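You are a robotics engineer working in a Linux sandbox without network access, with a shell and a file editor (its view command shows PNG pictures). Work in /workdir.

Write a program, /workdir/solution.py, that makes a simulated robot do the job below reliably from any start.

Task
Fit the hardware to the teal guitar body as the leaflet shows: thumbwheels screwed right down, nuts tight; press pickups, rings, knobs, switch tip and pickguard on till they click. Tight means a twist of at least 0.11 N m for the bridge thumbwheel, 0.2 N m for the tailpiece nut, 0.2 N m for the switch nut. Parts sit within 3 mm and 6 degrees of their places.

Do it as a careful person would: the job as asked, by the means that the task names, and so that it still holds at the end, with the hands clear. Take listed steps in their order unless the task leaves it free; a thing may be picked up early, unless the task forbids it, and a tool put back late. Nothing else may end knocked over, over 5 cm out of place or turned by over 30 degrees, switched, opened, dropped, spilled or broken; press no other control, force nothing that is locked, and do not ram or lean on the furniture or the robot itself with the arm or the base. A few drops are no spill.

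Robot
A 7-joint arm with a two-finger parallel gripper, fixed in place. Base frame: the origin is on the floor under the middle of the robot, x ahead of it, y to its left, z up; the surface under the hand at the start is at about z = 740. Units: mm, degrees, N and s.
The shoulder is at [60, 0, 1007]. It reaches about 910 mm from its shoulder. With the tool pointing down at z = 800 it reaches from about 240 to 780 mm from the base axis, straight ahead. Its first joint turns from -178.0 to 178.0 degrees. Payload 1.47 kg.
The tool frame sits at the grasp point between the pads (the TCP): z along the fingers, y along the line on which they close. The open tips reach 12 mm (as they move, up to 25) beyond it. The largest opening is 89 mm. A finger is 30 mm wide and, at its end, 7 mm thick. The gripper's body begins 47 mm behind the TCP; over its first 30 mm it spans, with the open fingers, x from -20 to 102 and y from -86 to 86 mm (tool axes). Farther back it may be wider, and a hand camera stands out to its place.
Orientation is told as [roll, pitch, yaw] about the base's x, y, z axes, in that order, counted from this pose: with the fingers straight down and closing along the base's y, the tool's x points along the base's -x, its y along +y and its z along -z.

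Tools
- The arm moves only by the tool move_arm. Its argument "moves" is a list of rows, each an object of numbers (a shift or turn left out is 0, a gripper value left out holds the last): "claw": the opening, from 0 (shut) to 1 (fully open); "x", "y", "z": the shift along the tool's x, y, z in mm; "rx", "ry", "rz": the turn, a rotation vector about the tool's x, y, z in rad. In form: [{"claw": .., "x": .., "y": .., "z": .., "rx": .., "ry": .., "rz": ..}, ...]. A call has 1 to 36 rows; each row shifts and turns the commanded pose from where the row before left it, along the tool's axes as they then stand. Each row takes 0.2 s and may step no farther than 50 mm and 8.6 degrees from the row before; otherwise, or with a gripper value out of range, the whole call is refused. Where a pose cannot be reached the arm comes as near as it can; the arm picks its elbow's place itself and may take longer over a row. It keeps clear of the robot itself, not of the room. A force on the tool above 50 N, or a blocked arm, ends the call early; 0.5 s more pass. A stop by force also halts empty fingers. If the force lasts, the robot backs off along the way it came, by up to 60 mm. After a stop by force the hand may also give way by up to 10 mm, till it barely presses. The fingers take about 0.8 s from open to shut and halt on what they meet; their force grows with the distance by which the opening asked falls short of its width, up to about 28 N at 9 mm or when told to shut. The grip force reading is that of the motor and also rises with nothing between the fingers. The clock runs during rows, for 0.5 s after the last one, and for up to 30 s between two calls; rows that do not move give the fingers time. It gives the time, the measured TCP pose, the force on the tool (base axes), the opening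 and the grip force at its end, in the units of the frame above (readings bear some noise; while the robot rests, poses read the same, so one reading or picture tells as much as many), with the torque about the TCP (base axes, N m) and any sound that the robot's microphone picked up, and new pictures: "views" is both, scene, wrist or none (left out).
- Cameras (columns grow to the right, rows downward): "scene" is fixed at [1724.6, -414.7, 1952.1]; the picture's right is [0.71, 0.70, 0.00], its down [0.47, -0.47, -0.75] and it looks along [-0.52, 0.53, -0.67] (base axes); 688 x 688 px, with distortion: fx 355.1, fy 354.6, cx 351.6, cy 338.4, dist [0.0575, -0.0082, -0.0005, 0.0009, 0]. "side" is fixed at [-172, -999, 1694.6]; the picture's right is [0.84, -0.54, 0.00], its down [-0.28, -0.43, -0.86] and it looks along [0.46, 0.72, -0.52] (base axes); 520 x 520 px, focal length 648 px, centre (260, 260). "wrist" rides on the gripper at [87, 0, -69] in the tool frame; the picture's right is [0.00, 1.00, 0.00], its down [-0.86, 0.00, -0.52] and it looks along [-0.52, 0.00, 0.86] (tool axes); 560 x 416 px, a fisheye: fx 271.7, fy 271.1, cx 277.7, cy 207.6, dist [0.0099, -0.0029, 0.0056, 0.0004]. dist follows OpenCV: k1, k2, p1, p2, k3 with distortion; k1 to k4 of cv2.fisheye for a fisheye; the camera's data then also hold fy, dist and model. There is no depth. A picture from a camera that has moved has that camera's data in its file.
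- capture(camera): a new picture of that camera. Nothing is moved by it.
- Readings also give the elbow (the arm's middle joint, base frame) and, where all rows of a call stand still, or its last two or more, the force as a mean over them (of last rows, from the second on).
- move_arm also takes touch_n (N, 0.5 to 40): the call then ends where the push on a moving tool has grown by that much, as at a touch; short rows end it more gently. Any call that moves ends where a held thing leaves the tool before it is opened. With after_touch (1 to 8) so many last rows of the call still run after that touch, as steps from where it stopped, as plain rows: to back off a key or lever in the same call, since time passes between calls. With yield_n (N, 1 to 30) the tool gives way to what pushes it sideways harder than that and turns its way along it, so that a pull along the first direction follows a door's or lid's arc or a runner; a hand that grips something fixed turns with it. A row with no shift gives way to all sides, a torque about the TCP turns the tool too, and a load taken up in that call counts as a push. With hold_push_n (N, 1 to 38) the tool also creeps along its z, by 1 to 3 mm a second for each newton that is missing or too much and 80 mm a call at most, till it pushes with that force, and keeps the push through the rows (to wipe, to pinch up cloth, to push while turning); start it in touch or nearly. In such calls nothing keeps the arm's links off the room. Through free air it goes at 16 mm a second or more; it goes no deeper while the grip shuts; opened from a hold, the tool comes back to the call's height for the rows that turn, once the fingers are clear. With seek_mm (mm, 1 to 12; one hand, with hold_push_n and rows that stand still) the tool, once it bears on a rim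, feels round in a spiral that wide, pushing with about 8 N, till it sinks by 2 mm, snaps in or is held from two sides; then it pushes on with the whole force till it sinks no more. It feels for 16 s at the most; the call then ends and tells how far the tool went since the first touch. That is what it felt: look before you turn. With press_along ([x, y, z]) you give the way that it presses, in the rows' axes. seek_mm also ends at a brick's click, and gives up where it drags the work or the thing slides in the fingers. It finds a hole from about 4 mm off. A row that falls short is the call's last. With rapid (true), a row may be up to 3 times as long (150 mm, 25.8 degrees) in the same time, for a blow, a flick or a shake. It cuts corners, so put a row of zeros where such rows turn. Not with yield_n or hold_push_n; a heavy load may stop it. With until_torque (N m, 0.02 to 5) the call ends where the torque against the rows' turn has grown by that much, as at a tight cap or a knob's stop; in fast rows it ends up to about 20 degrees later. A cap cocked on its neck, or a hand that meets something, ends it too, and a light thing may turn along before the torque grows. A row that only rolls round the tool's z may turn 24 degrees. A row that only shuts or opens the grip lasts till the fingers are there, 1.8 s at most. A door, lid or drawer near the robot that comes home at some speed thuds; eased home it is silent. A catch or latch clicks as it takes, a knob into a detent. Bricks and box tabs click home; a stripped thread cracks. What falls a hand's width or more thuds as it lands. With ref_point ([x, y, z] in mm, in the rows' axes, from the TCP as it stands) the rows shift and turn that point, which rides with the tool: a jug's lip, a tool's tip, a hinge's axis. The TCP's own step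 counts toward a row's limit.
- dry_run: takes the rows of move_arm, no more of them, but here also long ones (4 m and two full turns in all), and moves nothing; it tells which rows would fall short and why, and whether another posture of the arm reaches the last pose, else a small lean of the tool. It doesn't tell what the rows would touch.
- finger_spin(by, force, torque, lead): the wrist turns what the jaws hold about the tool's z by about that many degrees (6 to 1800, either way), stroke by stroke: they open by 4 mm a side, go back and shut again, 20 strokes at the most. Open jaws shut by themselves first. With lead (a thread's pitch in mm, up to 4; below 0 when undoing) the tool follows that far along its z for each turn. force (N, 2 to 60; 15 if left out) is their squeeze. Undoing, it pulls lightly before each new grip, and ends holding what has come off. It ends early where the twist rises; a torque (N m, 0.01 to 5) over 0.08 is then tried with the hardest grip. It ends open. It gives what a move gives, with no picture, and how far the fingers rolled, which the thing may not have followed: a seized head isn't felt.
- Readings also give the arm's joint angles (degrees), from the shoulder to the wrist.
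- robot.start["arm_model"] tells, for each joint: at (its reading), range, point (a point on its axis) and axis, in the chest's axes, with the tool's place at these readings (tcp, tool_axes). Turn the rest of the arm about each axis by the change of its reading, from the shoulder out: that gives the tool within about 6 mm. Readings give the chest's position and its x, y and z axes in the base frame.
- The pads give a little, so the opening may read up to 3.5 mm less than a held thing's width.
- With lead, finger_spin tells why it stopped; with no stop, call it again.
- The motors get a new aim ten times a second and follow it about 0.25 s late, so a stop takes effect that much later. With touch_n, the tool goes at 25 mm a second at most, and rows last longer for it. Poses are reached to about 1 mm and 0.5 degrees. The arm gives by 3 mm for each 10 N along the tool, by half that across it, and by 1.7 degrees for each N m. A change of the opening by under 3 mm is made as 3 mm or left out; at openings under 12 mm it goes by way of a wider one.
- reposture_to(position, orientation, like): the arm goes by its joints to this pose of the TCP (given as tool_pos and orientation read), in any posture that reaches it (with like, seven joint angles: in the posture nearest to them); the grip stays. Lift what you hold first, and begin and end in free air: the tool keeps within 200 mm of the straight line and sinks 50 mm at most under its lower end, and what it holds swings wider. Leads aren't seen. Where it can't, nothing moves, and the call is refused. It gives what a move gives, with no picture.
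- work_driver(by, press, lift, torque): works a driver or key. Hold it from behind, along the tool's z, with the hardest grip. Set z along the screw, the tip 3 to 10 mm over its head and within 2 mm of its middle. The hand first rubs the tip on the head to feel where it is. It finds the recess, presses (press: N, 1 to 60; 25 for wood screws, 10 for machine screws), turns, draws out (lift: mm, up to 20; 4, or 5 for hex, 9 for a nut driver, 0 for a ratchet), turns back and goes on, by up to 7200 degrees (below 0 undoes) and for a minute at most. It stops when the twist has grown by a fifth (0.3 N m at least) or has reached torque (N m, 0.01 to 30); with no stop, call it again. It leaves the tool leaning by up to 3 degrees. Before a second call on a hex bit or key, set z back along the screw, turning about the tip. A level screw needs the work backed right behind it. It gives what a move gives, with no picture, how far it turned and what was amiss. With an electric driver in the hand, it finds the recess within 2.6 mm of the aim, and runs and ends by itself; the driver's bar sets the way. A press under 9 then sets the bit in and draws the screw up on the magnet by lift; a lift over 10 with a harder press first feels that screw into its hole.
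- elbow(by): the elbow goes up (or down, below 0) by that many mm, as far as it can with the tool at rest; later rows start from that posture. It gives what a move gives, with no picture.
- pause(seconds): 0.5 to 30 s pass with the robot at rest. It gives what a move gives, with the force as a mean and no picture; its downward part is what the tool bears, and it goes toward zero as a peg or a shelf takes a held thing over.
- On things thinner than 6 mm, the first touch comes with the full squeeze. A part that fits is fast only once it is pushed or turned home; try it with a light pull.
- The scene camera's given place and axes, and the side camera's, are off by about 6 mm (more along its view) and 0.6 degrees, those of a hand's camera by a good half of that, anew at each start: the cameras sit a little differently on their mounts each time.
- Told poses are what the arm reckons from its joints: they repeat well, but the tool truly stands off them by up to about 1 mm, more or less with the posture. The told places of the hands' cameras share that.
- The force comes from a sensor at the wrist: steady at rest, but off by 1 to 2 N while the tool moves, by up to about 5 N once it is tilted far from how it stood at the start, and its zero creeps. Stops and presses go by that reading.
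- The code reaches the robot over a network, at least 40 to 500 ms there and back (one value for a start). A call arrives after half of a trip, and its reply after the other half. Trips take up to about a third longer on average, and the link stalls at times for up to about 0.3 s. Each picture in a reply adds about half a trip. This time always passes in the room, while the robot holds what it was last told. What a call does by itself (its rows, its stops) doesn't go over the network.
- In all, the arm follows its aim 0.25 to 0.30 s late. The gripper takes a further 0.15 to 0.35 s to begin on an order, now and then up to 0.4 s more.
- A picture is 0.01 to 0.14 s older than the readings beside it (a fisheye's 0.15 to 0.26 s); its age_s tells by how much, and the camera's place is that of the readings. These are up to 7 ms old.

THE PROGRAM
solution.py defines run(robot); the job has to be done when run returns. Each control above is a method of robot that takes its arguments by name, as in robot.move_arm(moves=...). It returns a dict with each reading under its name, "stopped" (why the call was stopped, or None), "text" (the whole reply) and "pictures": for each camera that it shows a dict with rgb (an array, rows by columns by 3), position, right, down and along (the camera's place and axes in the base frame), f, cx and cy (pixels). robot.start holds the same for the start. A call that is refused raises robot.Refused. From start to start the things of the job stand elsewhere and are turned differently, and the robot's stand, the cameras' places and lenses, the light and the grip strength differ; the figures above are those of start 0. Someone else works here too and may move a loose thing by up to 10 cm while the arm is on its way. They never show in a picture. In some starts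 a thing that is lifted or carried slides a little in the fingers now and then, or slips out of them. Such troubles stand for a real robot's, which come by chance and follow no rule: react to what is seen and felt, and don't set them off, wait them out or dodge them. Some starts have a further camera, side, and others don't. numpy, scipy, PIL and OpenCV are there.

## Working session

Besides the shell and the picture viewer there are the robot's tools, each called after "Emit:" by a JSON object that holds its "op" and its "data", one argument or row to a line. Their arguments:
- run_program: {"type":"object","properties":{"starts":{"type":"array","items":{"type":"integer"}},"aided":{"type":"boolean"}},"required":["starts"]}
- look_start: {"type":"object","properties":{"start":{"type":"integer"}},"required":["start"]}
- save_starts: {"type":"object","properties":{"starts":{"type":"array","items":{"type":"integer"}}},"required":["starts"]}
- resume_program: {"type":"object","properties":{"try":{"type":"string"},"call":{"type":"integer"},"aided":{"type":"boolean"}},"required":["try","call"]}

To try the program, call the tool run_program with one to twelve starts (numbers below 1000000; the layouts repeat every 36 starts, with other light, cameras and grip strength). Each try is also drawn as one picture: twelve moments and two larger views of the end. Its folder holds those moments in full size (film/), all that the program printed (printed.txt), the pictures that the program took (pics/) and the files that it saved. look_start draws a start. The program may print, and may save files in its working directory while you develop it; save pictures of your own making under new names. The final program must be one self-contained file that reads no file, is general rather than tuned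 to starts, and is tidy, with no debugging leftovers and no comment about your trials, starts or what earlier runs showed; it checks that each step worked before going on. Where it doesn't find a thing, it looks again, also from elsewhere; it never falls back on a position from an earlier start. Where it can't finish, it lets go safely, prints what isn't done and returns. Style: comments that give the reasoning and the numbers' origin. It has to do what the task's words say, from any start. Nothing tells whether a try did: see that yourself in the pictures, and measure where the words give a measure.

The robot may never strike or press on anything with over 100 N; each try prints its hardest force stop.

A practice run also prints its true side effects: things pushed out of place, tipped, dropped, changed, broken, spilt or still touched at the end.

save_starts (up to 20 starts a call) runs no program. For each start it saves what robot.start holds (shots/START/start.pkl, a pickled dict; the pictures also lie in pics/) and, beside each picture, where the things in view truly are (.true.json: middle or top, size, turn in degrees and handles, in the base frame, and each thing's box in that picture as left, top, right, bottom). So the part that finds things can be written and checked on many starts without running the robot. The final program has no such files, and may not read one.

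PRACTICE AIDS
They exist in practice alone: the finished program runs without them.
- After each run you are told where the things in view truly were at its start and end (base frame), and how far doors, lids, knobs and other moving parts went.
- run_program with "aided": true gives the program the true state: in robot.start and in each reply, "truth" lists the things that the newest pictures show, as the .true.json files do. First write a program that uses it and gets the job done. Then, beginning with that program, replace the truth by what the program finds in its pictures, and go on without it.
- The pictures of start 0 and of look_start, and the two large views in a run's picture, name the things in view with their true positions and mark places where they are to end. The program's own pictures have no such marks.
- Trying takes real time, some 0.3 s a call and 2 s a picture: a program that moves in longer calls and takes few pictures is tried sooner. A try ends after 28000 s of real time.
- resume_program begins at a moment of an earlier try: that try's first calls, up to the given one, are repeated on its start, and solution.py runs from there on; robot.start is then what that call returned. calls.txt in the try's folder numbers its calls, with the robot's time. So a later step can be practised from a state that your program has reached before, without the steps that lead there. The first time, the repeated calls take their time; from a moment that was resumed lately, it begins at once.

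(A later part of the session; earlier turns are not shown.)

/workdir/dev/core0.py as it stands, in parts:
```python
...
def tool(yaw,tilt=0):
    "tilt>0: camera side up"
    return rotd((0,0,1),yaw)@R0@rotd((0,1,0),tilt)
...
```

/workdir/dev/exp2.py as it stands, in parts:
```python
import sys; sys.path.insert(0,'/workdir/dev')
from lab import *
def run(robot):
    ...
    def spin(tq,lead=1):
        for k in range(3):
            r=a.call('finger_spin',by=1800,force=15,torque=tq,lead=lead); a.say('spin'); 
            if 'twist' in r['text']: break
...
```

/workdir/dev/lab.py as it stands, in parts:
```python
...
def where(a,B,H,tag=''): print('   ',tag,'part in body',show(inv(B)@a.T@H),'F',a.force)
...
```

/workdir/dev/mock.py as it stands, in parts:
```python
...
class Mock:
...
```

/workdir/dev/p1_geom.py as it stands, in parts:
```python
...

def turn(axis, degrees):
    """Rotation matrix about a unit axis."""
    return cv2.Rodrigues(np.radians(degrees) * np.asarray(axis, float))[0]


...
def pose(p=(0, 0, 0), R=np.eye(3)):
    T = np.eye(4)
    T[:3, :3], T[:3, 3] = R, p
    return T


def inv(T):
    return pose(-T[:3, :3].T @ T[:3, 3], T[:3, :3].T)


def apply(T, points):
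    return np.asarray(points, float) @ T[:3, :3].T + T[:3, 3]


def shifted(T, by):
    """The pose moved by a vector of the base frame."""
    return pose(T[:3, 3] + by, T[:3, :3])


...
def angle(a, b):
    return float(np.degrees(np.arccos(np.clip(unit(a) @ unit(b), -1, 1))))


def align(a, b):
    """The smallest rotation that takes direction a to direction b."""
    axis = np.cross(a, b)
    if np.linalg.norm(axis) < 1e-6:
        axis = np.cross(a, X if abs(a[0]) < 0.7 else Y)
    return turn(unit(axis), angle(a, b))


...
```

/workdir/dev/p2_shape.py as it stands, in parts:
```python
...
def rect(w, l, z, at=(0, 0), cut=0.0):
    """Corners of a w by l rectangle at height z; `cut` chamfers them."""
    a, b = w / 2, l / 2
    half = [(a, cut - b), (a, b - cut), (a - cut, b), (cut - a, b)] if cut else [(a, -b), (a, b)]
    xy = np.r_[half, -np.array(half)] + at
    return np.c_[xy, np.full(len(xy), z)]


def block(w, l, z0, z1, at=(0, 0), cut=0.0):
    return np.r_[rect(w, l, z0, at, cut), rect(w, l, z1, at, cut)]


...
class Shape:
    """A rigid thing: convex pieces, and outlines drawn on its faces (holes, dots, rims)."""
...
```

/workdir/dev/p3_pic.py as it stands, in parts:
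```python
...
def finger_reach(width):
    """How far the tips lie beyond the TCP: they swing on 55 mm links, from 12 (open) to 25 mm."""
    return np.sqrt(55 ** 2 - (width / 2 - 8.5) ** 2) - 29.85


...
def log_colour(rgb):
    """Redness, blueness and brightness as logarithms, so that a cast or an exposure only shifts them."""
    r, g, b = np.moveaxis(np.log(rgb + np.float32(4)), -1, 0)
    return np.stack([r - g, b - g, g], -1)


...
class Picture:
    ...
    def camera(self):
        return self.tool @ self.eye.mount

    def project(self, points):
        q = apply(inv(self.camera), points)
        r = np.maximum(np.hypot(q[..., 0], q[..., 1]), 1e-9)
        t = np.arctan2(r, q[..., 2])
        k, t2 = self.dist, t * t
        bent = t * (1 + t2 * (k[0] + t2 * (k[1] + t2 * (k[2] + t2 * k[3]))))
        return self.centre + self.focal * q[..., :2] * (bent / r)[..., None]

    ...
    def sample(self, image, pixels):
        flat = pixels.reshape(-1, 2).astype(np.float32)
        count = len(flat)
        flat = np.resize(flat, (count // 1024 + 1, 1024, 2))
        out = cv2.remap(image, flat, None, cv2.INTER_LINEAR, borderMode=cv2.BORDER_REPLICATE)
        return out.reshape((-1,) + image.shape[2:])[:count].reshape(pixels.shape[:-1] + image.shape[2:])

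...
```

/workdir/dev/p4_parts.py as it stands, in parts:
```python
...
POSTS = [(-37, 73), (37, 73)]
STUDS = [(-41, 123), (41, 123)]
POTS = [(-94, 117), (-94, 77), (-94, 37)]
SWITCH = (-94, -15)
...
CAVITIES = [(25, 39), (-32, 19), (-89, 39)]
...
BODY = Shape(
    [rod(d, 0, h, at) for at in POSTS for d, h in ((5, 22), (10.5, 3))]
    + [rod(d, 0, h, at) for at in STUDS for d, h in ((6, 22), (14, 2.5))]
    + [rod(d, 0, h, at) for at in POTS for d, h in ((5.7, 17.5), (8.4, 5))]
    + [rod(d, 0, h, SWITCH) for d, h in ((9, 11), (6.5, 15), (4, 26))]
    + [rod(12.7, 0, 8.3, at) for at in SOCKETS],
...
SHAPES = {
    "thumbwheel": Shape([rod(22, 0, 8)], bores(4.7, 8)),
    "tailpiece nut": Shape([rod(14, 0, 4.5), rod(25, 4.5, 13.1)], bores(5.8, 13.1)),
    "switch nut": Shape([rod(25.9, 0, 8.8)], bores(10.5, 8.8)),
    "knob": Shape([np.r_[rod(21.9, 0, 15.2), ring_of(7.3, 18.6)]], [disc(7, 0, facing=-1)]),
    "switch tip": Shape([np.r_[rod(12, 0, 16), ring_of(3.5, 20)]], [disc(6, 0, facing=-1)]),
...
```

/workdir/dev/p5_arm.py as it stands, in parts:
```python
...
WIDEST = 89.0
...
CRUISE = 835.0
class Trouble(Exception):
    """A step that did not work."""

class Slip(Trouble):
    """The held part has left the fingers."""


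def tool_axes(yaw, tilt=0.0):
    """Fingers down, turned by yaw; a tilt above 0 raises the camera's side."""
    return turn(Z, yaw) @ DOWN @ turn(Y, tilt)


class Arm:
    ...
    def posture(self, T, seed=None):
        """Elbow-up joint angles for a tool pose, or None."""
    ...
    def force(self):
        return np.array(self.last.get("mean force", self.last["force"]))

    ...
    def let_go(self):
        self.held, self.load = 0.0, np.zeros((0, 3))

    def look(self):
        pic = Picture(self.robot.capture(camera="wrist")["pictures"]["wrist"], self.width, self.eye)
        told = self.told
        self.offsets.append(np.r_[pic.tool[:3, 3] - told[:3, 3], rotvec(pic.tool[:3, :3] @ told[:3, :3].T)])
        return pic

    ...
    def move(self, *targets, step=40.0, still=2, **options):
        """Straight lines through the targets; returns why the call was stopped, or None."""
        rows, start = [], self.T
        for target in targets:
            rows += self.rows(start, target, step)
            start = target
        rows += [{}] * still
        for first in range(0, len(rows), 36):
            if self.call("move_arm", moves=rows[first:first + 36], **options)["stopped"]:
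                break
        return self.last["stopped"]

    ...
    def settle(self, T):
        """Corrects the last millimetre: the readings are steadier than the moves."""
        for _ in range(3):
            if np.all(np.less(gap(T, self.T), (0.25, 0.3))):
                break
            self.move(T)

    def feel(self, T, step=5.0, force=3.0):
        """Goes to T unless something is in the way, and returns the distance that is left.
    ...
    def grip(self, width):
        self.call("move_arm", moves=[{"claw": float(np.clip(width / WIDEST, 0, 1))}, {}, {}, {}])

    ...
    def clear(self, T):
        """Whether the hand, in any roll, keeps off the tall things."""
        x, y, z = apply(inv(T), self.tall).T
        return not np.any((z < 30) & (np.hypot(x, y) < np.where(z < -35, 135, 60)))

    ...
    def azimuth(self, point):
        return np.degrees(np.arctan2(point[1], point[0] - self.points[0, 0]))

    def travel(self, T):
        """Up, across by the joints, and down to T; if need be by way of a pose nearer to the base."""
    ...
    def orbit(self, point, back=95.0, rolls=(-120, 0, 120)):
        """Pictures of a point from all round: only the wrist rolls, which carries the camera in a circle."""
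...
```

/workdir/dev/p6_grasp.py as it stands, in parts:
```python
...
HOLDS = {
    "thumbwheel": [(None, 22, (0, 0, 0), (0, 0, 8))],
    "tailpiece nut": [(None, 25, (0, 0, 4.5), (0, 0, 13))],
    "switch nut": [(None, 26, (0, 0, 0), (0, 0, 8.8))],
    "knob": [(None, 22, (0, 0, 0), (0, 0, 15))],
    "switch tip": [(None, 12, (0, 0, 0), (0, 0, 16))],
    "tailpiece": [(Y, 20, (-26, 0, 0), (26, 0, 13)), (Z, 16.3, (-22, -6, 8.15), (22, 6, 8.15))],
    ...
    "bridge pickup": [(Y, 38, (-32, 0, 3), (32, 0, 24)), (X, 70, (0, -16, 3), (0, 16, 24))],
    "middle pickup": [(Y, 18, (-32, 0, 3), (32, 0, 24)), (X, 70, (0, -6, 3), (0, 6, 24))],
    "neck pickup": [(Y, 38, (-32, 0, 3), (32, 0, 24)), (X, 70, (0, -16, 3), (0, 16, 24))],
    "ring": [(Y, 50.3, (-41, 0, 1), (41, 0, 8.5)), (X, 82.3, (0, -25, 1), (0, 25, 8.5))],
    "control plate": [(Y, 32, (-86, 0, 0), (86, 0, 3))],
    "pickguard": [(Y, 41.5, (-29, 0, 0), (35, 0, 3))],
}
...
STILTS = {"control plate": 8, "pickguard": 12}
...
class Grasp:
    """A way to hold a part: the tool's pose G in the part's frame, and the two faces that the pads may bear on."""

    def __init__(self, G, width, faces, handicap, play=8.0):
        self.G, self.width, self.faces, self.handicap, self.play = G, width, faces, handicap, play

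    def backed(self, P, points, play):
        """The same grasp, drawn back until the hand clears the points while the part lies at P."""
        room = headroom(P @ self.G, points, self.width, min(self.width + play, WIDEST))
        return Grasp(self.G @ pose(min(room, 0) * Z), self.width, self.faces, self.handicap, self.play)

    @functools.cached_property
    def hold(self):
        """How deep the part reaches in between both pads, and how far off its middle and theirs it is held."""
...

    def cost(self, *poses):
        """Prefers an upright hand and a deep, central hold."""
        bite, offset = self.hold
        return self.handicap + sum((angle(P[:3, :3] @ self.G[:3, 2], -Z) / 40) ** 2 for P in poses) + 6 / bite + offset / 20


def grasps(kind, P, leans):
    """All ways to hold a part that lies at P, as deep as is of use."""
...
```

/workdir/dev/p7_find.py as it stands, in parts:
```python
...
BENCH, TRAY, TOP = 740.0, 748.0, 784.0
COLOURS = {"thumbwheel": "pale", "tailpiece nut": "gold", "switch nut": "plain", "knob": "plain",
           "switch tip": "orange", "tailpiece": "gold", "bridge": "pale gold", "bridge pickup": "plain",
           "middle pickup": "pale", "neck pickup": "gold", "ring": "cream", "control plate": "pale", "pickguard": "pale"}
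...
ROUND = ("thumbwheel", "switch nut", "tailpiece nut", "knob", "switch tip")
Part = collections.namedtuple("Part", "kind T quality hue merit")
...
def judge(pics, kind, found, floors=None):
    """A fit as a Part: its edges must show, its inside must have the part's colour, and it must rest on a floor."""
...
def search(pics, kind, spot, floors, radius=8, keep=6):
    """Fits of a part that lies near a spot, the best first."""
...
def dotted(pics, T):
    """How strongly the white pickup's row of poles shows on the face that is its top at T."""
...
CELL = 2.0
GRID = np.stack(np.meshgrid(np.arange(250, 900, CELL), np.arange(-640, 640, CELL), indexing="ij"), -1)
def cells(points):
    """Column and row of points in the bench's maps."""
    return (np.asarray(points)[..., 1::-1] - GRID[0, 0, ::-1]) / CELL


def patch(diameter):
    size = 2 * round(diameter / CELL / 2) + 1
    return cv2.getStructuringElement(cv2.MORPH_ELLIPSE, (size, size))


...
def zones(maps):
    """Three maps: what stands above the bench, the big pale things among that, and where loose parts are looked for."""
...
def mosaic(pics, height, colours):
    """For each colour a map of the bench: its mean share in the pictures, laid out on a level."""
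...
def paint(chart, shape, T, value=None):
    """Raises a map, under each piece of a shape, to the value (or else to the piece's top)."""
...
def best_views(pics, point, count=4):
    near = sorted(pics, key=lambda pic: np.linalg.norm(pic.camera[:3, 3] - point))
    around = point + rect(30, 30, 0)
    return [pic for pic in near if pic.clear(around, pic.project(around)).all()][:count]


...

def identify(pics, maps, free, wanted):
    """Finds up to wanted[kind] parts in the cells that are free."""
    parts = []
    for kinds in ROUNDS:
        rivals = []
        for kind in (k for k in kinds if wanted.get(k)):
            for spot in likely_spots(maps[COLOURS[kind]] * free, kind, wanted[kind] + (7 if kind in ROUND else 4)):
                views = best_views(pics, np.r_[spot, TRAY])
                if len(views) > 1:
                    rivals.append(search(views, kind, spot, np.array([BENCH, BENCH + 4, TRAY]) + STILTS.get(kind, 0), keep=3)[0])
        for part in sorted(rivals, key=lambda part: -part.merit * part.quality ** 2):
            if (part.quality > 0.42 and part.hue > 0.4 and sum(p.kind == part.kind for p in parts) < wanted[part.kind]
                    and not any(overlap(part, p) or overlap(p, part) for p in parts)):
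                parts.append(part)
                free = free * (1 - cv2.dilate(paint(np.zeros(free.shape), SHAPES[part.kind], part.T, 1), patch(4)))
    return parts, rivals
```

View /workdir/v/a.png

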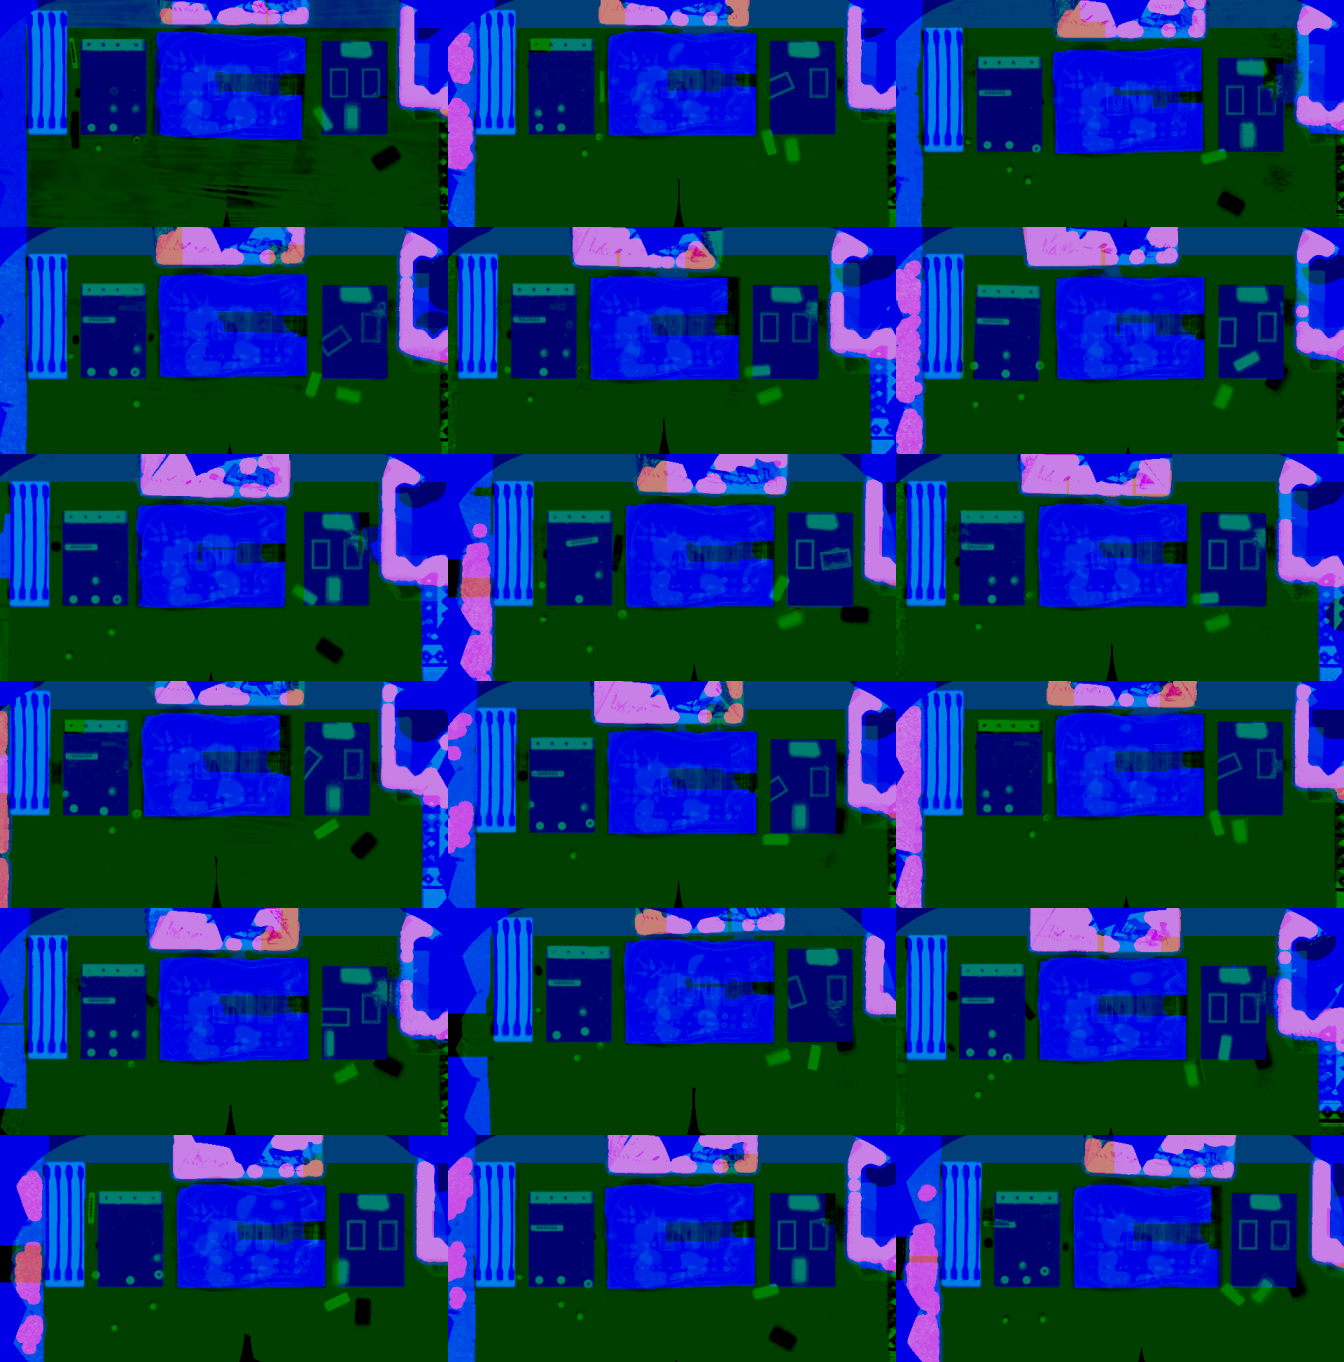

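```bash
cd /workdir/dev; cat > p8_scene.py <<'E'
from p7_find import *

# The outline of the body's top in its own frame (neck towards -y), traced from close pictures.
OUTLINE = np.array([
    (-104, 167), (-128, 140), (-140, 90), (-133, 31), (-117, -28), (-113, -80), (-115, -124), (-107, -150), (-98, -160),
    (-68, -148), (-46, -153), (-30, -193), (-27, -194), (-25, -134), (27, -134), (28, -194), (47, -164), (68, -166),
    (88, -190), (106, -183), (117, -137), (102, -46), (102, -23), (123, 49), (130, 87), (128, 116), (116, 147),
    (92, 170), (60, 182), (6, 189), (-52, 185), (-81, 178)], float)
STRAP_BUTTON = Shape([block(14, 18, -30, -12, (0, 196))])
BOX = 822.0   # rim of the box beside the trays


def outline_map(chart, B, value, corner=(0, 0)):
    points = cells(apply(B, np.c_[OUTLINE, 0 * OUTLINE[:, 0]])) - corner
    return cv2.fillPoly(chart, [np.round(points).astype(np.int32)], value)


def match_body(pics):
    """A rough pose of the body: its outline, less the bare wood of the cavities, laid over the teal."""
    maps, seen = mosaic(pics, TOP, ["teal"])
    chart, best = (maps["teal"] - 0.4) * seen, (0, None)
    for yaw in range(-180, 180, 3):
        B = pose(np.r_[GRID[115, 115], TOP], turn(Z, yaw))
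        mask = outline_map(np.zeros((231, 231), np.float32), B, 1)
        for y, w in CAVITIES:
            cv2.fillConvexPoly(mask, np.round(cells(apply(B, rect(71, w, 0, (0, y))))).astype(np.int32), -1)
        score = cv2.filter2D(chart.astype(np.float32), -1, mask, borderType=cv2.BORDER_CONSTANT)
        if score.max() > best[0]:
            best = score.max(), pose(np.r_[GRID[np.unravel_index(score.argmax(), score.shape)], TOP], B[:3, :3])
    # Half of the top in view scores some 6000.
    return best[1] if best[0] > 2500 else None


def middle(part):
    return apply(part.T, SHAPES[part.kind].middle)


def flat(T):
    """The pose with its z set upright."""
    return pose(T[:3, 3], align(T[:3, 2], Z) @ T[:3, :3])


class Scene:
    """What is known of the bench: the body, the parts on it, the loose parts and the lie of the land."""

    def __init__(self, arm):
        self.arm, self.B = arm, None
        self.fitted, self.loose = [], []
        self.land = np.full(GRID.shape[:2], BENCH)

    def assembly(self):
        return [(SHAPES[kind], self.B @ D) for kind, D in self.fitted]

    def find_body(self):
        """Finds the body by its colour, then by its posts and cavities; the first time, these also place the camera."""
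        arm, first = self.arm, self.B is None
        pics = [arm.look()] if first else []
        if first:
            # The bench between the robot and the work is bare: its wood is the reference for all colours.
            bare = np.dstack([GRID[10:85:3, 195:445:3], np.full((25, 84), BENCH)])
            arm.eye.wood = np.median(log_colour(pics[0].sample(pics[0].rgb, pics[0].project(bare))), (0, 1))
        for y in (0, 0, 200, -200):
            if y or not pics:
                pics = arm.orbit(np.array((520, y, BENCH)), 260)
            rough = match_body(pics)
            if rough is not None:
                pics = arm.orbit(apply(rough, (-35, 30, 0)), 125, (-135, -45, 45, 135))
                if self.fit_body(pics, [rough, match_body(pics)], first):
                    return
            pics = []
        raise Trouble("the body isn't found")

    def fit_body(self, pics, guesses, calibrate):
        eye, tries = self.arm.eye, []
        for B, shift in itertools.product([B for B in guesses if B is not None], [(0, 0, 0), *rect(10, 10, 0)]):
            if calibrate:
                eye.mount = MOUNT
            others = [(SHAPES[kind], B @ D) for kind, D in self.fitted]
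            found = fit(pics, BODY, shifted(B, shift), (14, 10, 8, 6, 4, 3, 2, 2), (20, 20, 0.2, 0.3, 0.3, 10),
                        others=others, eye=eye if calibrate else None)
            tries.append((found, eye.mount))
        found, eye.mount = max(tries, key=lambda t: t[0].quality)
        note("body", found.T, found.quality, eye.mount)
        if found.quality > 0.45:
            self.B = found.T
        return found.quality > 0.45

    def follow_body(self, pics, others=()):
        """The body lies loose: checks that it is still there, and takes up small shifts."""
        found = fit(pics, BODY, self.B, (6, 4, 3, 2, 2), (3, 3, 0.05, 0.05, 0.05, 0.5), others=self.assembly() + list(others))
        note("follow", inv(self.B) @ found.T, found.quality)
        if found.quality > 0.33:
            self.B = found.T
        return found.quality > 0.33

    def survey(self, wanted, look_number=0):
        """Pictures of the whole bench from above, and the wanted parts in them; each new look is from elsewhere."""
        arm, pics = self.arm, []
        dx, dy = [(0, 0), (40, -50), (-40, 50)][look_number % 3]
        for x, y in ((430, -330), (630, -330), (430, 0), (575, 0), (430, 330), (630, 330)):
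            pics += arm.orbit(np.array((x + dx * (x < 500), self.B[1, 3] + y + dy * np.sign(y), BENCH + 5)), 215)
        if not self.follow_body(pics[6:12]):
            self.find_body()
        colours = set(COLOURS.values()) | {"wood", "teal", "felt"}
        maps, _ = mosaic(pics, TRAY + 4, colours)
        raised, bulky, free = zones(maps)
        self.chart_land(raised, bulky)
        self.loose = identify(pics, maps, free, wanted, (BENCH, BENCH + 4, TRAY))
        missing = wanted - collections.Counter(part.kind for part in self.loose)
        if missing:
            # What has slipped out of the hand may lie on the body or on its mat.
            bare = 1 - cv2.dilate((self.heights(body=False) > TOP + 4).astype(np.uint8), patch(2))
            top = outline_map(np.zeros_like(bare), self.B, 1)
            self.loose += identify(pics, mosaic(pics, TOP + 5, colours)[0], bare * top, missing, (TOP, TOP + 4))
        note("survey", [(p.kind, middle(p).round().tolist(), round(p.quality, 2)) for p in self.loose], missing)

    def chart_land(self, raised, bulky):
        land = np.where(cv2.dilate(raised, patch(4)) > 0, TRAY, BENCH)
        x, y = np.moveaxis(GRID - self.B[:2, 3], -1, 0)
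        leaflet = (bulky > 0) & (x > 140) & (np.abs(y) < 330)
        land[(cv2.morphologyEx(bulky, cv2.MORPH_CLOSE, patch(100)) > 0) & (np.abs(y) > 330)] = BOX
        if leaflet.any():
            # The leaflet leans back by 1 in 4 from its foot.
            foot = x[leaflet].min() - 4
            sides = y[leaflet & (x < foot + 35)]
            behind = (x > foot) & (y > sides.min() - 6) & (y < sides.max() + 6)
            land[behind] = BENCH + 4 * (x[behind] - foot)
        self.land = land
        self.arm.tall = np.dstack([GRID, land])[::3, ::3][land[::3, ::3] > CRUISE]

    def heights(self, skip=None, body=True):
        """A height map of the bench with all that is on it."""
        chart = self.land.copy()
        if body:
            outline_map(chart, self.B, TOP)
            paint(chart, STRAP_BUTTON, self.B)
        for shape, T in [(BODY, self.B)] + self.assembly() + [(SHAPES[p.kind], p.T) for p in self.loose if p is not skip]:
            paint(chart, shape, T)
        return chart

    def obstacles(self, point, skip=None):
        """Points of the height map round a place: all within reach of the fingers, fewer farther out."""
        points = np.dstack([GRID, self.heights(skip)])
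        distance = np.abs(GRID - point[:2]).max(2)
        points_far = points[::4, ::4][(distance[::4, ::4] > 75) & (distance[::4, ::4] < 280)]
        return np.r_[points[distance <= 75], points_far]

    def clearing(self):
        """The roomiest place on the bare bench in front of the robot."""
        room = np.minimum(ndimage.distance_transform_edt(self.heights() < BENCH + 1) * CELL, 110)
        score = room - 0.15 * np.linalg.norm((GRID - (390, 0)) * (4, 1), axis=2)
        return np.r_[GRID[np.unravel_index(score.argmax(), score.shape)], BENCH]

    def close_look(self, part):
        """The part's pose from close by, or None if it isn't there any more."""
        point, kind = middle(part), part.kind
        pics = self.arm.orbit(point)
        foot = apply(part.T, SHAPES[kind].points)[:, 2].min()
        floors = np.add((BENCH, BENCH + 4, TRAY), STILTS.get(kind, 0)) if foot < TOP - 18 else np.array((TOP, TOP + 4, foot))
        fits = search(pics, kind, point, floors, radius=10)
        best = max(fits + [judge(pics, kind, fit(pics, SHAPES[kind], part.T, (4, 3, 2, 2), (4, 4, 4, 10, 10, 10)), floors)],
                   key=lambda p: p.merit)
        note("close", kind, best.T, best.quality, best.hue)
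        if best.quality < 0.33 or best.hue < 0.35:
            return None
        T = best.T
        if kind == "middle pickup":
            # Its top and bottom have the same outline; only the top has poles.
            flipped = T @ pose((0, 0, 27.2), turn(X, 180))
            note("dots", dotted(pics, T), dotted(pics, flipped))
            T = flipped if dotted(pics, flipped) > dotted(pics, T) else T
        if kind in ("thumbwheel", "switch nut", "ring") and T[2, 2] < 0:
            T = T @ pose(2 * SHAPES[kind].middle, turn(X, 180))
        return best._replace(T=T)
E
cat > p9_job.py <<'E'
from p8_scene import *

# A place on the body. z: height of the part's underside when it is home; on: that height once it is on its post or
# in its cavity, before any screwing or pressing; entry: the highest that it can catch on the way down.
Seat = collections.namedtuple("Seat", "kind at yaws z on entry how")
ANY, BOTH = range(0, 360, 30), (0, 180)
STEPS = ([Seat("thumbwheel", at, ANY, 3, 6.3, 22, "screw") for at in POSTS]
         + [Seat("tailpiece", (0, 123), BOTH, 2.5, 2.5, 22, "lay"), Seat("bridge", (0, 73), BOTH, 11, 11, 22, "lay")]
         + [Seat("tailpiece nut", at, ANY, 9.5, 17, 22, "screw") for at in STUDS]
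         + [Seat(kind + " pickup", (0, y), BOTH, -11.9, -10.6, 0, "press")
            for kind, (y, _) in zip(("bridge", "middle", "neck"), CAVITIES)]
         + [Seat("ring", (0, y), BOTH, 0, 2, 15.3, "press") for y, _ in CAVITIES[::2]]
         + [Seat("control plate", (-94, 49), (90,), 0, 0, 26, "lay"), Seat("switch nut", SWITCH, ANY, 3, 9, 26, "screw")]
         + [Seat("knob", at, ANY, 5.7, 8, 17.5, "press") for at in POTS]
         + [Seat("switch tip", SWITCH, ANY, 20, 22, 26, "press"), Seat("pickguard", (-79, -93), (90,), 8, 9.4, 21, "press")])
# The twist asked for (N m), and the height of the fingertips while they turn: clear of the body, plate or tailpiece.
SCREWS = {"thumbwheel": (0.11, 3.0), "tailpiece nut": (0.2, 19.8), "switch nut": (0.2, 4.8)}
LEAST_BITE = 2.4


def seat_pose(seat, z, yaw=None):
    return pose((*seat.at, z), turn(Z, seat.yaws[0] if yaw is None else yaw))


class Job:
    def __init__(self, robot):
        self.arm = Arm(robot)
        self.scene = Scene(self.arm)
        self.kind = self.grasp = self.H = None   # the part in hand, the grasp, and the part's pose in the tool frame
        self.looks = 0

    def reachable(self, T):
        """Whether the arm gets to a tool pose, and back from it, well inside its joints' ranges."""
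        q = self.arm.posture(T)
        return (q is not None and abs(q[6]) < 150 and abs(q[4]) < 120 and 20 < q[3] < 150
                and self.arm.posture(T @ pose(-25 * Z), q) is not None and self.arm.posture(shifted(T, 30 * Z), q) is not None)

    def plan(self, part, targets, leans, most=30.0):
        """The best grasp that suits both the part as it lies and one of the targets, which are (pose, extra cost)."""
        P = part.T
        here, there = self.scene.obstacles(middle(part), part), self.scene.obstacles(targets[0][0][:3, 3], part)
        best = None
        for least, g in sorted(((g.bound(P, targets), g) for g in grasps(part.kind, P, leans)), key=lambda pair: pair[0]):
            if least >= most:
                break
            wide, narrow = g.backed(P, here, 8), g.backed(P, here, 4)
            g = wide if wide.hold[0] > min(narrow.hold[0] - 0.5, 5) else narrow
            if g.hold[0] < LEAST_BITE or g.cost(P) >= most or not self.reachable(P @ g.G):
                continue
            for D, extra in targets:
                if g.cost(P, D) + extra < most:
                    h = g.backed(D, there, 4)
                    if h.hold[0] >= LEAST_BITE and h.cost(P, D) + extra < most and self.reachable(D @ h.G):
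                        best, most = (h, D), h.cost(P, D) + extra - 0.02
        if best:
            note("plan", part.kind, most, best[0].hold, best[0].play, P @ best[0].G, best[1] @ best[0].G)
        return best

    def locate(self, kind):
        """A loose part of this kind, seen from close by; looks over the bench again when it isn't where it was."""
        scene = self.scene
        for attempt in range(4):
            for part in [p for p in scene.loose if p.kind == kind]:
                scene.loose = [p for p in scene.loose if p is not part]
                found = scene.close_look(part)
                if found:
                    scene.loose.insert(0, found)
                    return found
            if attempt < 3:
                wanted = collections.Counter(s.kind for s in STEPS) - collections.Counter(kind for kind, _ in scene.fitted)
                scene.survey(wanted, self.looks)
                self.looks += 1
        raise Lost(f"no loose {kind} is found")

    def pick(self, part, grasp):
        arm, kind, T = self.arm, part.kind, part.T @ grasp.G
        arm.travel(T @ pose(-25 * Z))
        pic = arm.look()
        still = judge([pic], kind, fit([pic], SHAPES[kind], part.T, (4, 3, 2, 2), (1, 1, 0.5, 2, 2, 2)))
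        note("still", inv(part.T) @ still.T, still.quality, still.hue)
        if still.quality * still.hue < 0.35 * part.quality * part.hue:
            raise Trouble(f"the {kind} is no longer where it was")
        arm.grip(grasp.width + grasp.play)
        arm.settle(T @ pose(-25 * Z))
        short = arm.feel(T)
        grasp = Grasp(inv(part.T) @ arm.T, grasp.width, grasp.faces, 0)
        if short > 1.5 and grasp.hold[0] < LEAST_BITE:
            arm.move(T @ pose(-25 * Z))
            raise Trouble(f"the fingers don't get round the {kind}")
        arm.grip(0)
        note("gripped", short, arm.width, grasp.hold)
        if not -3.5 < arm.width - grasp.width < 2.5:
            arm.grip(grasp.width + grasp.play)
            arm.move(T @ pose(-25 * Z))
            raise Trouble(f"the fingers didn't close on the {kind}'s sides")
        self.scene.loose = [p for p in self.scene.loose if p is not part]
        self.kind, self.grasp, arm.held, arm.clicked = kind, grasp, arm.width, False
        # The pads draw the part into their middle and square to their faces.
        H = inv(grasp.G)
        self.take_up(shifted(H, -apply(H, grasp.faces.mean((0, 1)))[1] * Y))
        arm.shift(25 * Z, step=10)

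    def take_up(self, H):
        self.H, self.arm.load = H, apply(H, SHAPES[self.kind].points)

    def check_hand(self, pic):
        """Fits the held part; it can slide and turn only in the plane of the pads. Returns whether it has slid."""
        shape, T, axes = SHAPES[self.kind], pic.tool @ self.H, pic.tool[:3, :3]
        found = fit([pic], shape, T, (4, 3, 2, 2), (1, 0.4, 0.4, 0.3, 0.5, 0.7), axes)
        tries = [fit([pic], shape, shifted(T, axes @ shift), (8, 6, 4, 3, 2, 2), (4, 0.4, 4, 0.3, 8, 0.7), axes)
                 for shift in ((0, 0, 0), (0, 0, 4), (4, 0, 0), (-4, 0, 0))]
        slid = max(tries, key=lambda f: f.quality)
        note("hand", inv(T) @ found.T, found.quality, inv(T) @ slid.T, slid.quality)
        moved = slid.quality > 1.2 * found.quality + 0.03
        found = slid if moved else found
        if found.quality < 0.2:
            raise Trouble(f"the {self.kind} isn't seen in the fingers")
        self.take_up(inv(pic.tool) @ found.T)
        return moved

    def release(self, play):
        self.arm.let_go()
        self.arm.grip(self.grasp.width + play)

    def withdraw(self):
        self.arm.move(self.arm.T @ pose(-25 * Z), step=10)

    def set_down(self, D):
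        """Stands the held part on the bench at D."""
        arm = self.arm
        arm.travel(shifted(D @ inv(self.H), 15 * Z))
        self.check_hand(arm.look())
        arm.feel(shifted(D @ inv(self.H), -4 * Z), step=2, force=2)
        self.scene.loose.insert(0, Part(self.kind, arm.T @ self.H, 1, 1, 1))
        self.release(10)
        self.withdraw()

    def regrasp(self, part):
        """Puts a part that leans, lies or can't be held well upright on the bare bench, or one step nearer to that."""
        spot, shape, tilt = self.scene.clearing(), SHAPES[part.kind], angle(part.T[:3, 2], Z)
        rests = [np.eye(3)]
        if tilt > 45:
            rests.append(turn(X, 90) if tilt > 120 or abs(part.T[2, 0]) > 0.7 else turn(Y, 90))
            rests.append(rests[-1].T)
        for rest in rests:
            turns = [turn(Z, yaw) @ rest for yaw in ANY]
            targets = [(pose(spot - (R @ shape.middle) * (1, 1, 0) - (shape.points @ R[2]).min() * Z, R), 0) for R in turns]
            plan = self.plan(part, targets, range(-160, 161, 5) if tilt > 120 else range(-110, 111, 5))
            if plan:
                self.pick(part, plan[0])
                return self.set_down(plan[1])
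        raise Trouble(f"the {part.kind} can't be taken as it lies")

    def fetch(self, seat):
        """Takes the part for a seat, held so that it can go on; returns its yaw on the body."""
        B = self.scene.B
        for _ in range(6):
            part = self.locate(seat.kind)
            tilt = angle(part.T[:3, 2], Z)
            if tilt < (12 if seat.kind in ROUND else 4):
                part = self.scene.loose[0] = part._replace(T=flat(part.T))
                drops = (0, 2, 4, 6, 8) if seat.kind == "control plate" else (0,)
                z = seat.z if seat.how == "press" else seat.on
                targets = [(B @ seat_pose(seat, z + drop, yaw), drop / 4) for yaw in seat.yaws for drop in drops]
                plan = self.plan(part, targets, range(-55, 56, 5) if seat.kind in STILTS else (0,))
                if plan:
                    self.pick(part, plan[0])
                    return inv(B) @ plan[1]
            self.regrasp(part)
        raise Trouble(f"the {seat.kind} doesn't come to stand upright")

    def height(self):
        """Height of the held part's underside over the body."""
        return (inv(self.scene.B) @ self.arm.T @ self.H)[2, 3]

    def put_on(self, seat, D):
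        """Lowers the held part onto its post or into its cavity, to the pose D on the body."""
        arm, scene = self.arm, self.scene
        goal = max(D[2, 3], seat.on)

        def tool_at(z):
            return scene.B @ shifted(D, (z - D[2, 3]) * Z) @ inv(self.H)

        arm.travel(tool_at(seat.entry + 8))
        for attempt in range(3):
            pic = arm.look()
            self.check_hand(pic)
            if not scene.follow_body([pic], [(SHAPES[seat.kind], pic.tool @ self.H)]):
                scene.find_body()
                arm.travel(tool_at(seat.entry + 8))
                continue
            arm.move(tool_at(seat.entry + 3), step=5)
            arm.settle(tool_at(seat.entry + 3))
            lowest = goal - (2 if D[2, 3] <= seat.on else 0)
            arm.feel(tool_at(lowest), step=2)
            note("touch", inv(scene.B) @ arm.T @ self.H, arm.force)
            if self.height() > goal + 2.5:
                down = arm.T[:3, :3].T @ -Z
                arm.call("move_arm", moves=[{}] * 3, hold_push_n=6, seek_mm=3, press_along=down.tolist())
                note("seek", inv(scene.B) @ arm.T @ self.H, arm.force)
            if self.height() < goal + 2.5:
                return
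            arm.move(tool_at(seat.entry + 8), step=5)
        raise Trouble(f"the {seat.kind} doesn't go on")

    def screw(self, seat):
        arm, (needed, tips) = self.arm, SCREWS[seat.kind]
        D = inv(self.scene.B) @ (arm.T if arm.held else pose(self.scene.B[:3, 3], tool_axes(180 + arm.azimuth(self.scene.B[:3, 3]))))
        width = HOLDS[seat.kind][0][1]
        T = self.scene.B @ pose((*seat.at, tips + finger_reach(width)), D[:3, :3])
        if arm.held:
            T[:2, 3] = arm.T[:2, 3]
            self.release(8)
        else:
            arm.travel(shifted(T, 25 * Z))
            arm.grip(width + 8)
        arm.feel(T, step=2)
        arm.settle(T)
        for call in range(5):
            torque = needed + (0.07 if call < 3 else 0.025)
            reply = arm.call("finger_spin", by=1800, force=15, torque=torque, lead=0.1)
            if "twist" in str(reply["stopped"]):
                break
        self.withdraw()
        if "twist" not in str(reply["stopped"]):
            raise Trouble(f"the {seat.kind} doesn't get tight")

    def push(self, most):
        """Presses straight down, harder step by step, till a click; then unloads.

        The arm gives by about 0.5 mm a newton and bends outward as it does, so each step also takes back the side force.
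        """
        arm, start, rest = self.arm, self.arm.T, self.arm.force
        given = np.zeros(3)
        for _ in range(40):
            load = arm.force - rest
            if arm.clicked or load[2] > most or given[2] < -35:
                break
            step = np.r_[np.clip(0.15 * load[:2], -0.6, 0.6), -np.clip((most + 0.7 - load[2]) / 2.2, 0.4, 2)]
            given += step
            if arm.call("move_arm", moves=[dict(zip("xyz", (step @ arm.T[:3, :3]).tolist())), {}, {}])["stopped"]:
                given[:] = 0
                break
            note("push", arm.T[:3, 3] - start[:3, 3], arm.force - rest)
        back = (start[:3, 3] - arm.T[:3, 3]) * (0, 0, -1) - given
        arm.call("move_arm", moves=[dict(zip("xyz", (back @ arm.T[:3, :3] / 4).tolist()))] * 4 + [{}] * 2)

    def press(self, seat):
        arm, B = self.arm, self.scene.B
        if arm.held:
            if seat.kind in ("ring", "knob", "switch tip"):
                self.push(22)
            self.release(4)
            self.withdraw()
        top = SHAPES[seat.kind].points[:, 2].max()
        for spot in [(0, -28.5), (0, -28.5)] if seat.kind == "ring" else [(0, 0)]:
            if arm.clicked:
                return
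            T = B @ pose((*np.add(seat.at, spot), seat.on + top + finger_reach(0)), tool_axes(180))
            arm.travel(shifted(T, 25 * Z))
            arm.grip(0)
            arm.feel(shifted(T, -4 * Z), step=2, force=2)
            self.push(47)
            self.withdraw()
        if not arm.clicked:
            raise Trouble(f"the {seat.kind} doesn't click")

    def inspect(self, seat):
        """What is seen at a seat: the part, its pose on the body, or None."""
        scene, shape = self.scene, SHAPES[seat.kind]
        self.arm.grip(WIDEST)
        pics = self.arm.orbit(apply(scene.B, (*seat.at, seat.z + shape.middle[2])))
        if not scene.follow_body(pics, [(shape, scene.B @ seat_pose(seat, seat.z))]):
            scene.find_body()
        levels = np.unique(np.r_[np.arange(seat.z, seat.entry + 1, 3), seat.on, seat.entry])
        fits = [fit(pics, shape, scene.B @ seat_pose(seat, z), (4, 3, 2, 2), (3, 3, 3, 5, 5, 5), others=scene.assembly()) for z in levels]
        part = max((judge(pics, seat.kind, found) for found in fits), key=lambda p: p.merit)
        note("inspect", seat.kind, inv(scene.B @ seat_pose(seat, seat.z)) @ part.T, part.quality, part.hue)
        return part if part.quality > 0.3 and part.hue > 0.3 else None

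    def fit_part(self, seat):
        arm = self.arm
        self.put_on(seat, self.fetch(seat))
        if seat.how == "lay":
            self.release(4)
            self.withdraw()
        else:
            getattr(self, seat.how)(seat)
        self.inspect(seat)
        self.scene.fitted.append((seat.kind, seat_pose(seat, seat.z)))
E
python - <<'E'
s=open('/workdir/dev/p6_grasp.py').read()
s=s.replace('''        return Grasp(self.G @ pose(min(room, 0) * Z), self.width, self.faces, self.handicap, self.play)
''','''        return Grasp(self.G @ pose(min(room, 0) * Z), self.width, self.faces, self.handicap, self.play or play)
''').replace("play=8.0):","play=0.0):")
s=s.replace('''    def cost(self, *poses):
        """Prefers an upright hand and a deep, central hold."""
        bite, offset = self.hold
        return self.handicap + sum((angle(P[:3, :3] @ self.G[:3, 2], -Z) / 40) ** 2 for P in poses) + 6 / bite + offset / 20
''','''    def slant(self, *poses):
        """The cost of leaning the hand, with the part at each of the poses."""
        return self.handicap + sum((np.degrees(np.arccos(np.clip(-P[2, :3] @ self.G[:3, 2], -1, 1))) / 40) ** 2 for P in poses)

    def cost(self, *poses):
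        """Prefers an upright hand and a deep, central hold."""
        bite, offset = self.hold
        return self.slant(*poses) + 6 / bite + offset / 20
''')
open('/workdir/dev/p6_grasp.py','w').write(s)
s=open('/workdir/dev/p9_job.py').read()
s=s.replace("(g.bound(P, targets), g)","(g.slant(P, targets[0][0]) + 0.4, g)")
open('/workdir/dev/p9_job.py','w').write(s)
s=open('/workdir/dev/p5_arm.py').read()
s=s.replace('''class Slip(Trouble):''','''class Lost(Trouble):
    """A thing is not found, though it was looked for from several places."""


class Slip(Trouble):''')
open('/workdir/dev/p5_arm.py','w').write(s)
s=open('/workdir/dev/p1_geom.py').read()
s=s.replace('''def turn(axis''','''NOTES = []  # dev


def note(*things):  # dev
    for hook in NOTES:  # dev
        hook(*things)  # dev


def turn(axis''')
open('/workdir/dev/p1_geom.py','w').write(s)
s=open('/workdir/dev/p7_find.py').read()
s=s.replace("def identify(pics, maps, free, wanted):","def identify(pics, maps, free, wanted, floors):")
s=s.replace("views = best_views(pics, np.r_[spot, TRAY])","views = best_views(pics, np.r_[spot, floors[-1]])")
s=s.replace("np.array([BENCH, BENCH + 4, TRAY]) + STILTS.get(kind, 0), keep=3)","np.add(floors, STILTS.get(kind, 0)), keep=3)")
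s=s.replace("    return parts, rivals","    return parts")
open('/workdir/dev/p7_find.py','w').write(s)
E
cat > /tmp/t10.py <<'E'
"offline planner test"
import os; os.environ['OMP_NUM_THREADS']=os.environ['OPENBLAS_NUM_THREADS']='1'
import sys; sys.path.insert(0,'/workdir/dev')
from lab import *
from p9_job import *
from mock import Mock
cv2.setNumThreads(1)
def one(r):
    job=Job(Mock(0)); sc=job.scene; sc.B=r['B']; m={k:v/255. for k,v in r['maps'].items()}; raised,bulky,free=zones(m); sc.chart_land(raised,bulky)
    sc.loose=[Part(*p) for p in r['parts']]; out=[r['run']]
    def locate(kind):
        p=[p for p in sc.loose if p.kind==kind][0]; sc.loose=[p]+[q for q in sc.loose if q is not p]; return p
    log=[]
    def pick(part,g): sc.loose=[p for p in sc.loose if p is not part]; job.kind=part.kind; log.append('[tilt %.0f: hand %.0f bite %.1f off %.0f play %d cant %d]'%(angle(part.T[:3,2],Z),angle((part.T@g.G)[:3,2],-Z),*g.hold,g.play,g.handicap*5))
    def set_down(D): sc.loose.insert(0,Part(job.kind,D,1,1,1))
    job.locate,job.pick,job.set_down=locate,pick,set_down
    for seat in STEPS:
        log.clear(); t=time.time(); c=middle(locate(seat.kind)).round() if any(p.kind==seat.kind for p in sc.loose) else None
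        try: D=job.fetch(seat); log.append('z %.0f'%D[2,3])
        except Exception as e: log.append('FAIL '+repr(e))
        t=time.time()-t
        if len(log)>2 or 'FAIL' in log[-1] or t>3 or seat.kind in STILTS or len(sys.argv)>1: out.append(f'   {seat.kind} {c} {" ".join(log)} {t:.1f}s')
        sc.fitted.append((seat.kind,seat_pose(seat,seat.z)))
    return '\n'.join(out)
if __name__=='__main__':
    import multiprocessing as mp
    R=pickle.load(open('/tmp/survey.pkl','rb'))
    if len(sys.argv)>1: R=[r for r in R if r['run'].endswith(tuple(sys.argv[1:]))]
    for o in mp.Pool(2).imap(one,R): print(o,flush=True)
E
timeout 500 python /tmp/t10.py 360 365
```

```text
015_start360
   thumbwheel [484. 366. 752.] [tilt 0: hand 0 bite 6.7 off 1 play 8 cant 0] z 6 0.1s
   thumbwheel [484. 428. 753.] [tilt 0: hand 0 bite 7.5 off 0 play 8 cant 0] z 6 0.1s
   tailpiece [669. 331. 755.] [tilt 0: hand 0 bite 10.7 off 1 play 8 cant 0] z 2 0.1s
   bridge [633. 407. 754.] [tilt 5: hand 16 bite 6.3 off 15 play 8 cant 0] [tilt 0: hand 20 bite 7.6 off 7 play 8 cant 0] [tilt 0: hand 20 bite 7.6 off 7 play 8 cant 0] [tilt 0: hand 20 bite 7.6 off 7 play 8 cant 0] [tilt 0: hand 20 bite 7.6 off 7 play 8 cant 0] [tilt 0: hand 20 bite 7.6 off 7 play 8 cant 0] FAIL Trouble("the bridge doesn't come to stand upright") 12.2s
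   tailpiece nut [598. 351. 754.] [tilt 0: hand 0 bite 10.5 off 0 play 8 cant 0] z 17 0.1s
   tailpiece nut [635. 479. 746.] [tilt 0: hand 20 bite 7.9 off 5 play 8 cant 0] [tilt 0: hand 20 bite 7.1 off 1 play 8 cant 0] [tilt 0: hand 20 bite 7.1 off 1 play 8 cant 0] [tilt 0: hand 20 bite 7.1 off 1 play 8 cant 0] [tilt 0: hand 20 bite 7.1 off 1 play 8 cant 0] [tilt 0: hand 20 bite 7.1 off 1 play 8 cant 0] FAIL Trouble("the tailpiece nut doesn't come to stand upright") 15.7s
   bridge pickup [ 512. -313.  762.] [tilt 0: hand 0 bite 11.0 off 6 play 8 cant 0] z -12 0.1s
   middle pickup [ 497. -233.  758.] FAIL Trouble("the middle pickup can't be taken as it lies") 1.8s
   neck pickup [ 339. -303.  754.] FAIL Trouble("the neck pickup can't be taken as it lies") 5.0s
   ring [ 612. -278.  754.] [tilt 0: hand 0 bite 7.2 off 0 play 8 cant 0] z 0 0.1s
   ring [ 612. -368.  754.] [tilt 0: hand 0 bite 6.7 off 1 play 8 cant 0] z 0 0.1s
   control plate [717. 366. 757.] [tilt 0: hand 15 bite 5.6 off 9 play 8 cant 0] z 4 2.3s
   switch nut [484. 305. 752.] [tilt 0: hand 0 bite 7.4 off 1 play 8 cant 0] z 9 0.1s
   knob [391. 321. 750.] [tilt 0: hand 0 bite 14.8 off 1 play 8 cant 0] z 6 0.1s
   knob [537. 367. 758.] [tilt 0: hand 0 bite 14.7 off 1 play 8 cant 0] z 6 0.1s
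   knob [322. 442. 750.] [tilt 0: hand 0 bite 15.0 off 0 play 8 cant 0] z 6 0.1s
   switch tip [625. 309. 756.] FAIL Trouble("the switch tip can't be taken as it lies") 3.7s
   pickguard [ 701. -326.  762.] [tilt 0: hand 10 bite 8.5 off 0 play 8 cant 0] z 8 0.2s
015_start365
   thumbwheel [534. 316. 752.] [tilt 0: hand 0 bite 7.1 off 1 play 8 cant 0] z 6 0.1s
   thumbwheel [535. 378. 752.] [tilt 0: hand 0 bite 7.2 off 1 play 8 cant 0] z 6 0.1s
   tailpiece [719. 281. 756.] [tilt 0: hand 0 bite 11.5 off 1 play 8 cant 0] z 2 0.1s
   bridge [651. 198. 746.] FAIL Trouble("the bridge can't be taken as it lies") 0.2s
   tailpiece nut [670. 310. 754.] [tilt 0: hand 0 bite 10.5 off 0 play 8 cant 0] z 17 0.1s
   tailpiece nut [641. 378. 754.] [tilt 0: hand 0 bite 10.5 off 0 play 8 cant 0] z 17 0.1s
   bridge pickup [ 473. -344.  754.] [tilt 0: hand 0 bite 11.0 off 6 play 8 cant 0] z -12 0.1s
   middle pickup [ 493. -279.  756.] FAIL Trouble("the middle pickup can't be taken as it lies") 2.4s
   neck pickup [ 564. -407.  762.] [tilt 0: hand 0 bite 10.5 off 6 play 8 cant 0] z -12 0.1s
   ring [ 655. -303.  752.] [tilt 0: hand 0 bite 7.2 off 0 play 8 cant 0] z 0 0.1s
   ring [ 662. -419.  753.] [tilt 0: hand 10 bite 5.7 off 6 play 8 cant 0] [tilt 0: hand 10 bite 5.7 off 6 play 8 cant 0] [tilt 0: hand 0 bite 6.5 off 10 play 8 cant 0] z 0 1.6s
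   control plate [768. 316. 757.] [tilt 0: hand 25 bite 3.5 off 9 play 8 cant 5] z 6 4.8s
   switch nut [508. 210. 749.] [tilt 30: hand 20 bite 5.0 off 2 play 8 cant 0] [tilt 0: hand 10 bite 5.2 off 2 play 8 cant 0] [tilt 0: hand 10 bite 5.2 off 2 play 8 cant 0] [tilt 0: hand 10 bite 5.2 off 2 play 8 cant 0] [tilt 0: hand 10 bite 5.2 off 2 play 8 cant 0] [tilt 0: hand 10 bite 5.2 off 2 play 8 cant 0] FAIL Trouble("the switch nut doesn't come to stand upright") 8.3s
   knob [461. 250. 749.] [tilt 0: hand 0 bite 13.5 off 1 play 8 cant 0] z 6 0.1s
   knob [576. 380. 758.] [tilt 0: hand 0 bite 15.0 off 0 play 8 cant 0] z 6 0.1s
   knob [588. 316. 758.] [tilt 0: hand 0 bite 14.8 off 1 play 8 cant 0] z 6 0.1s
   switch tip [714. 402. 755.] FAIL Trouble("the switch tip can't be taken as it lies") 2.0s
   pickguard [ 752. -377.  762.] [tilt 0: hand 25 bite 4.4 off 15 play 8 cant 5] z 8 1.9s
```

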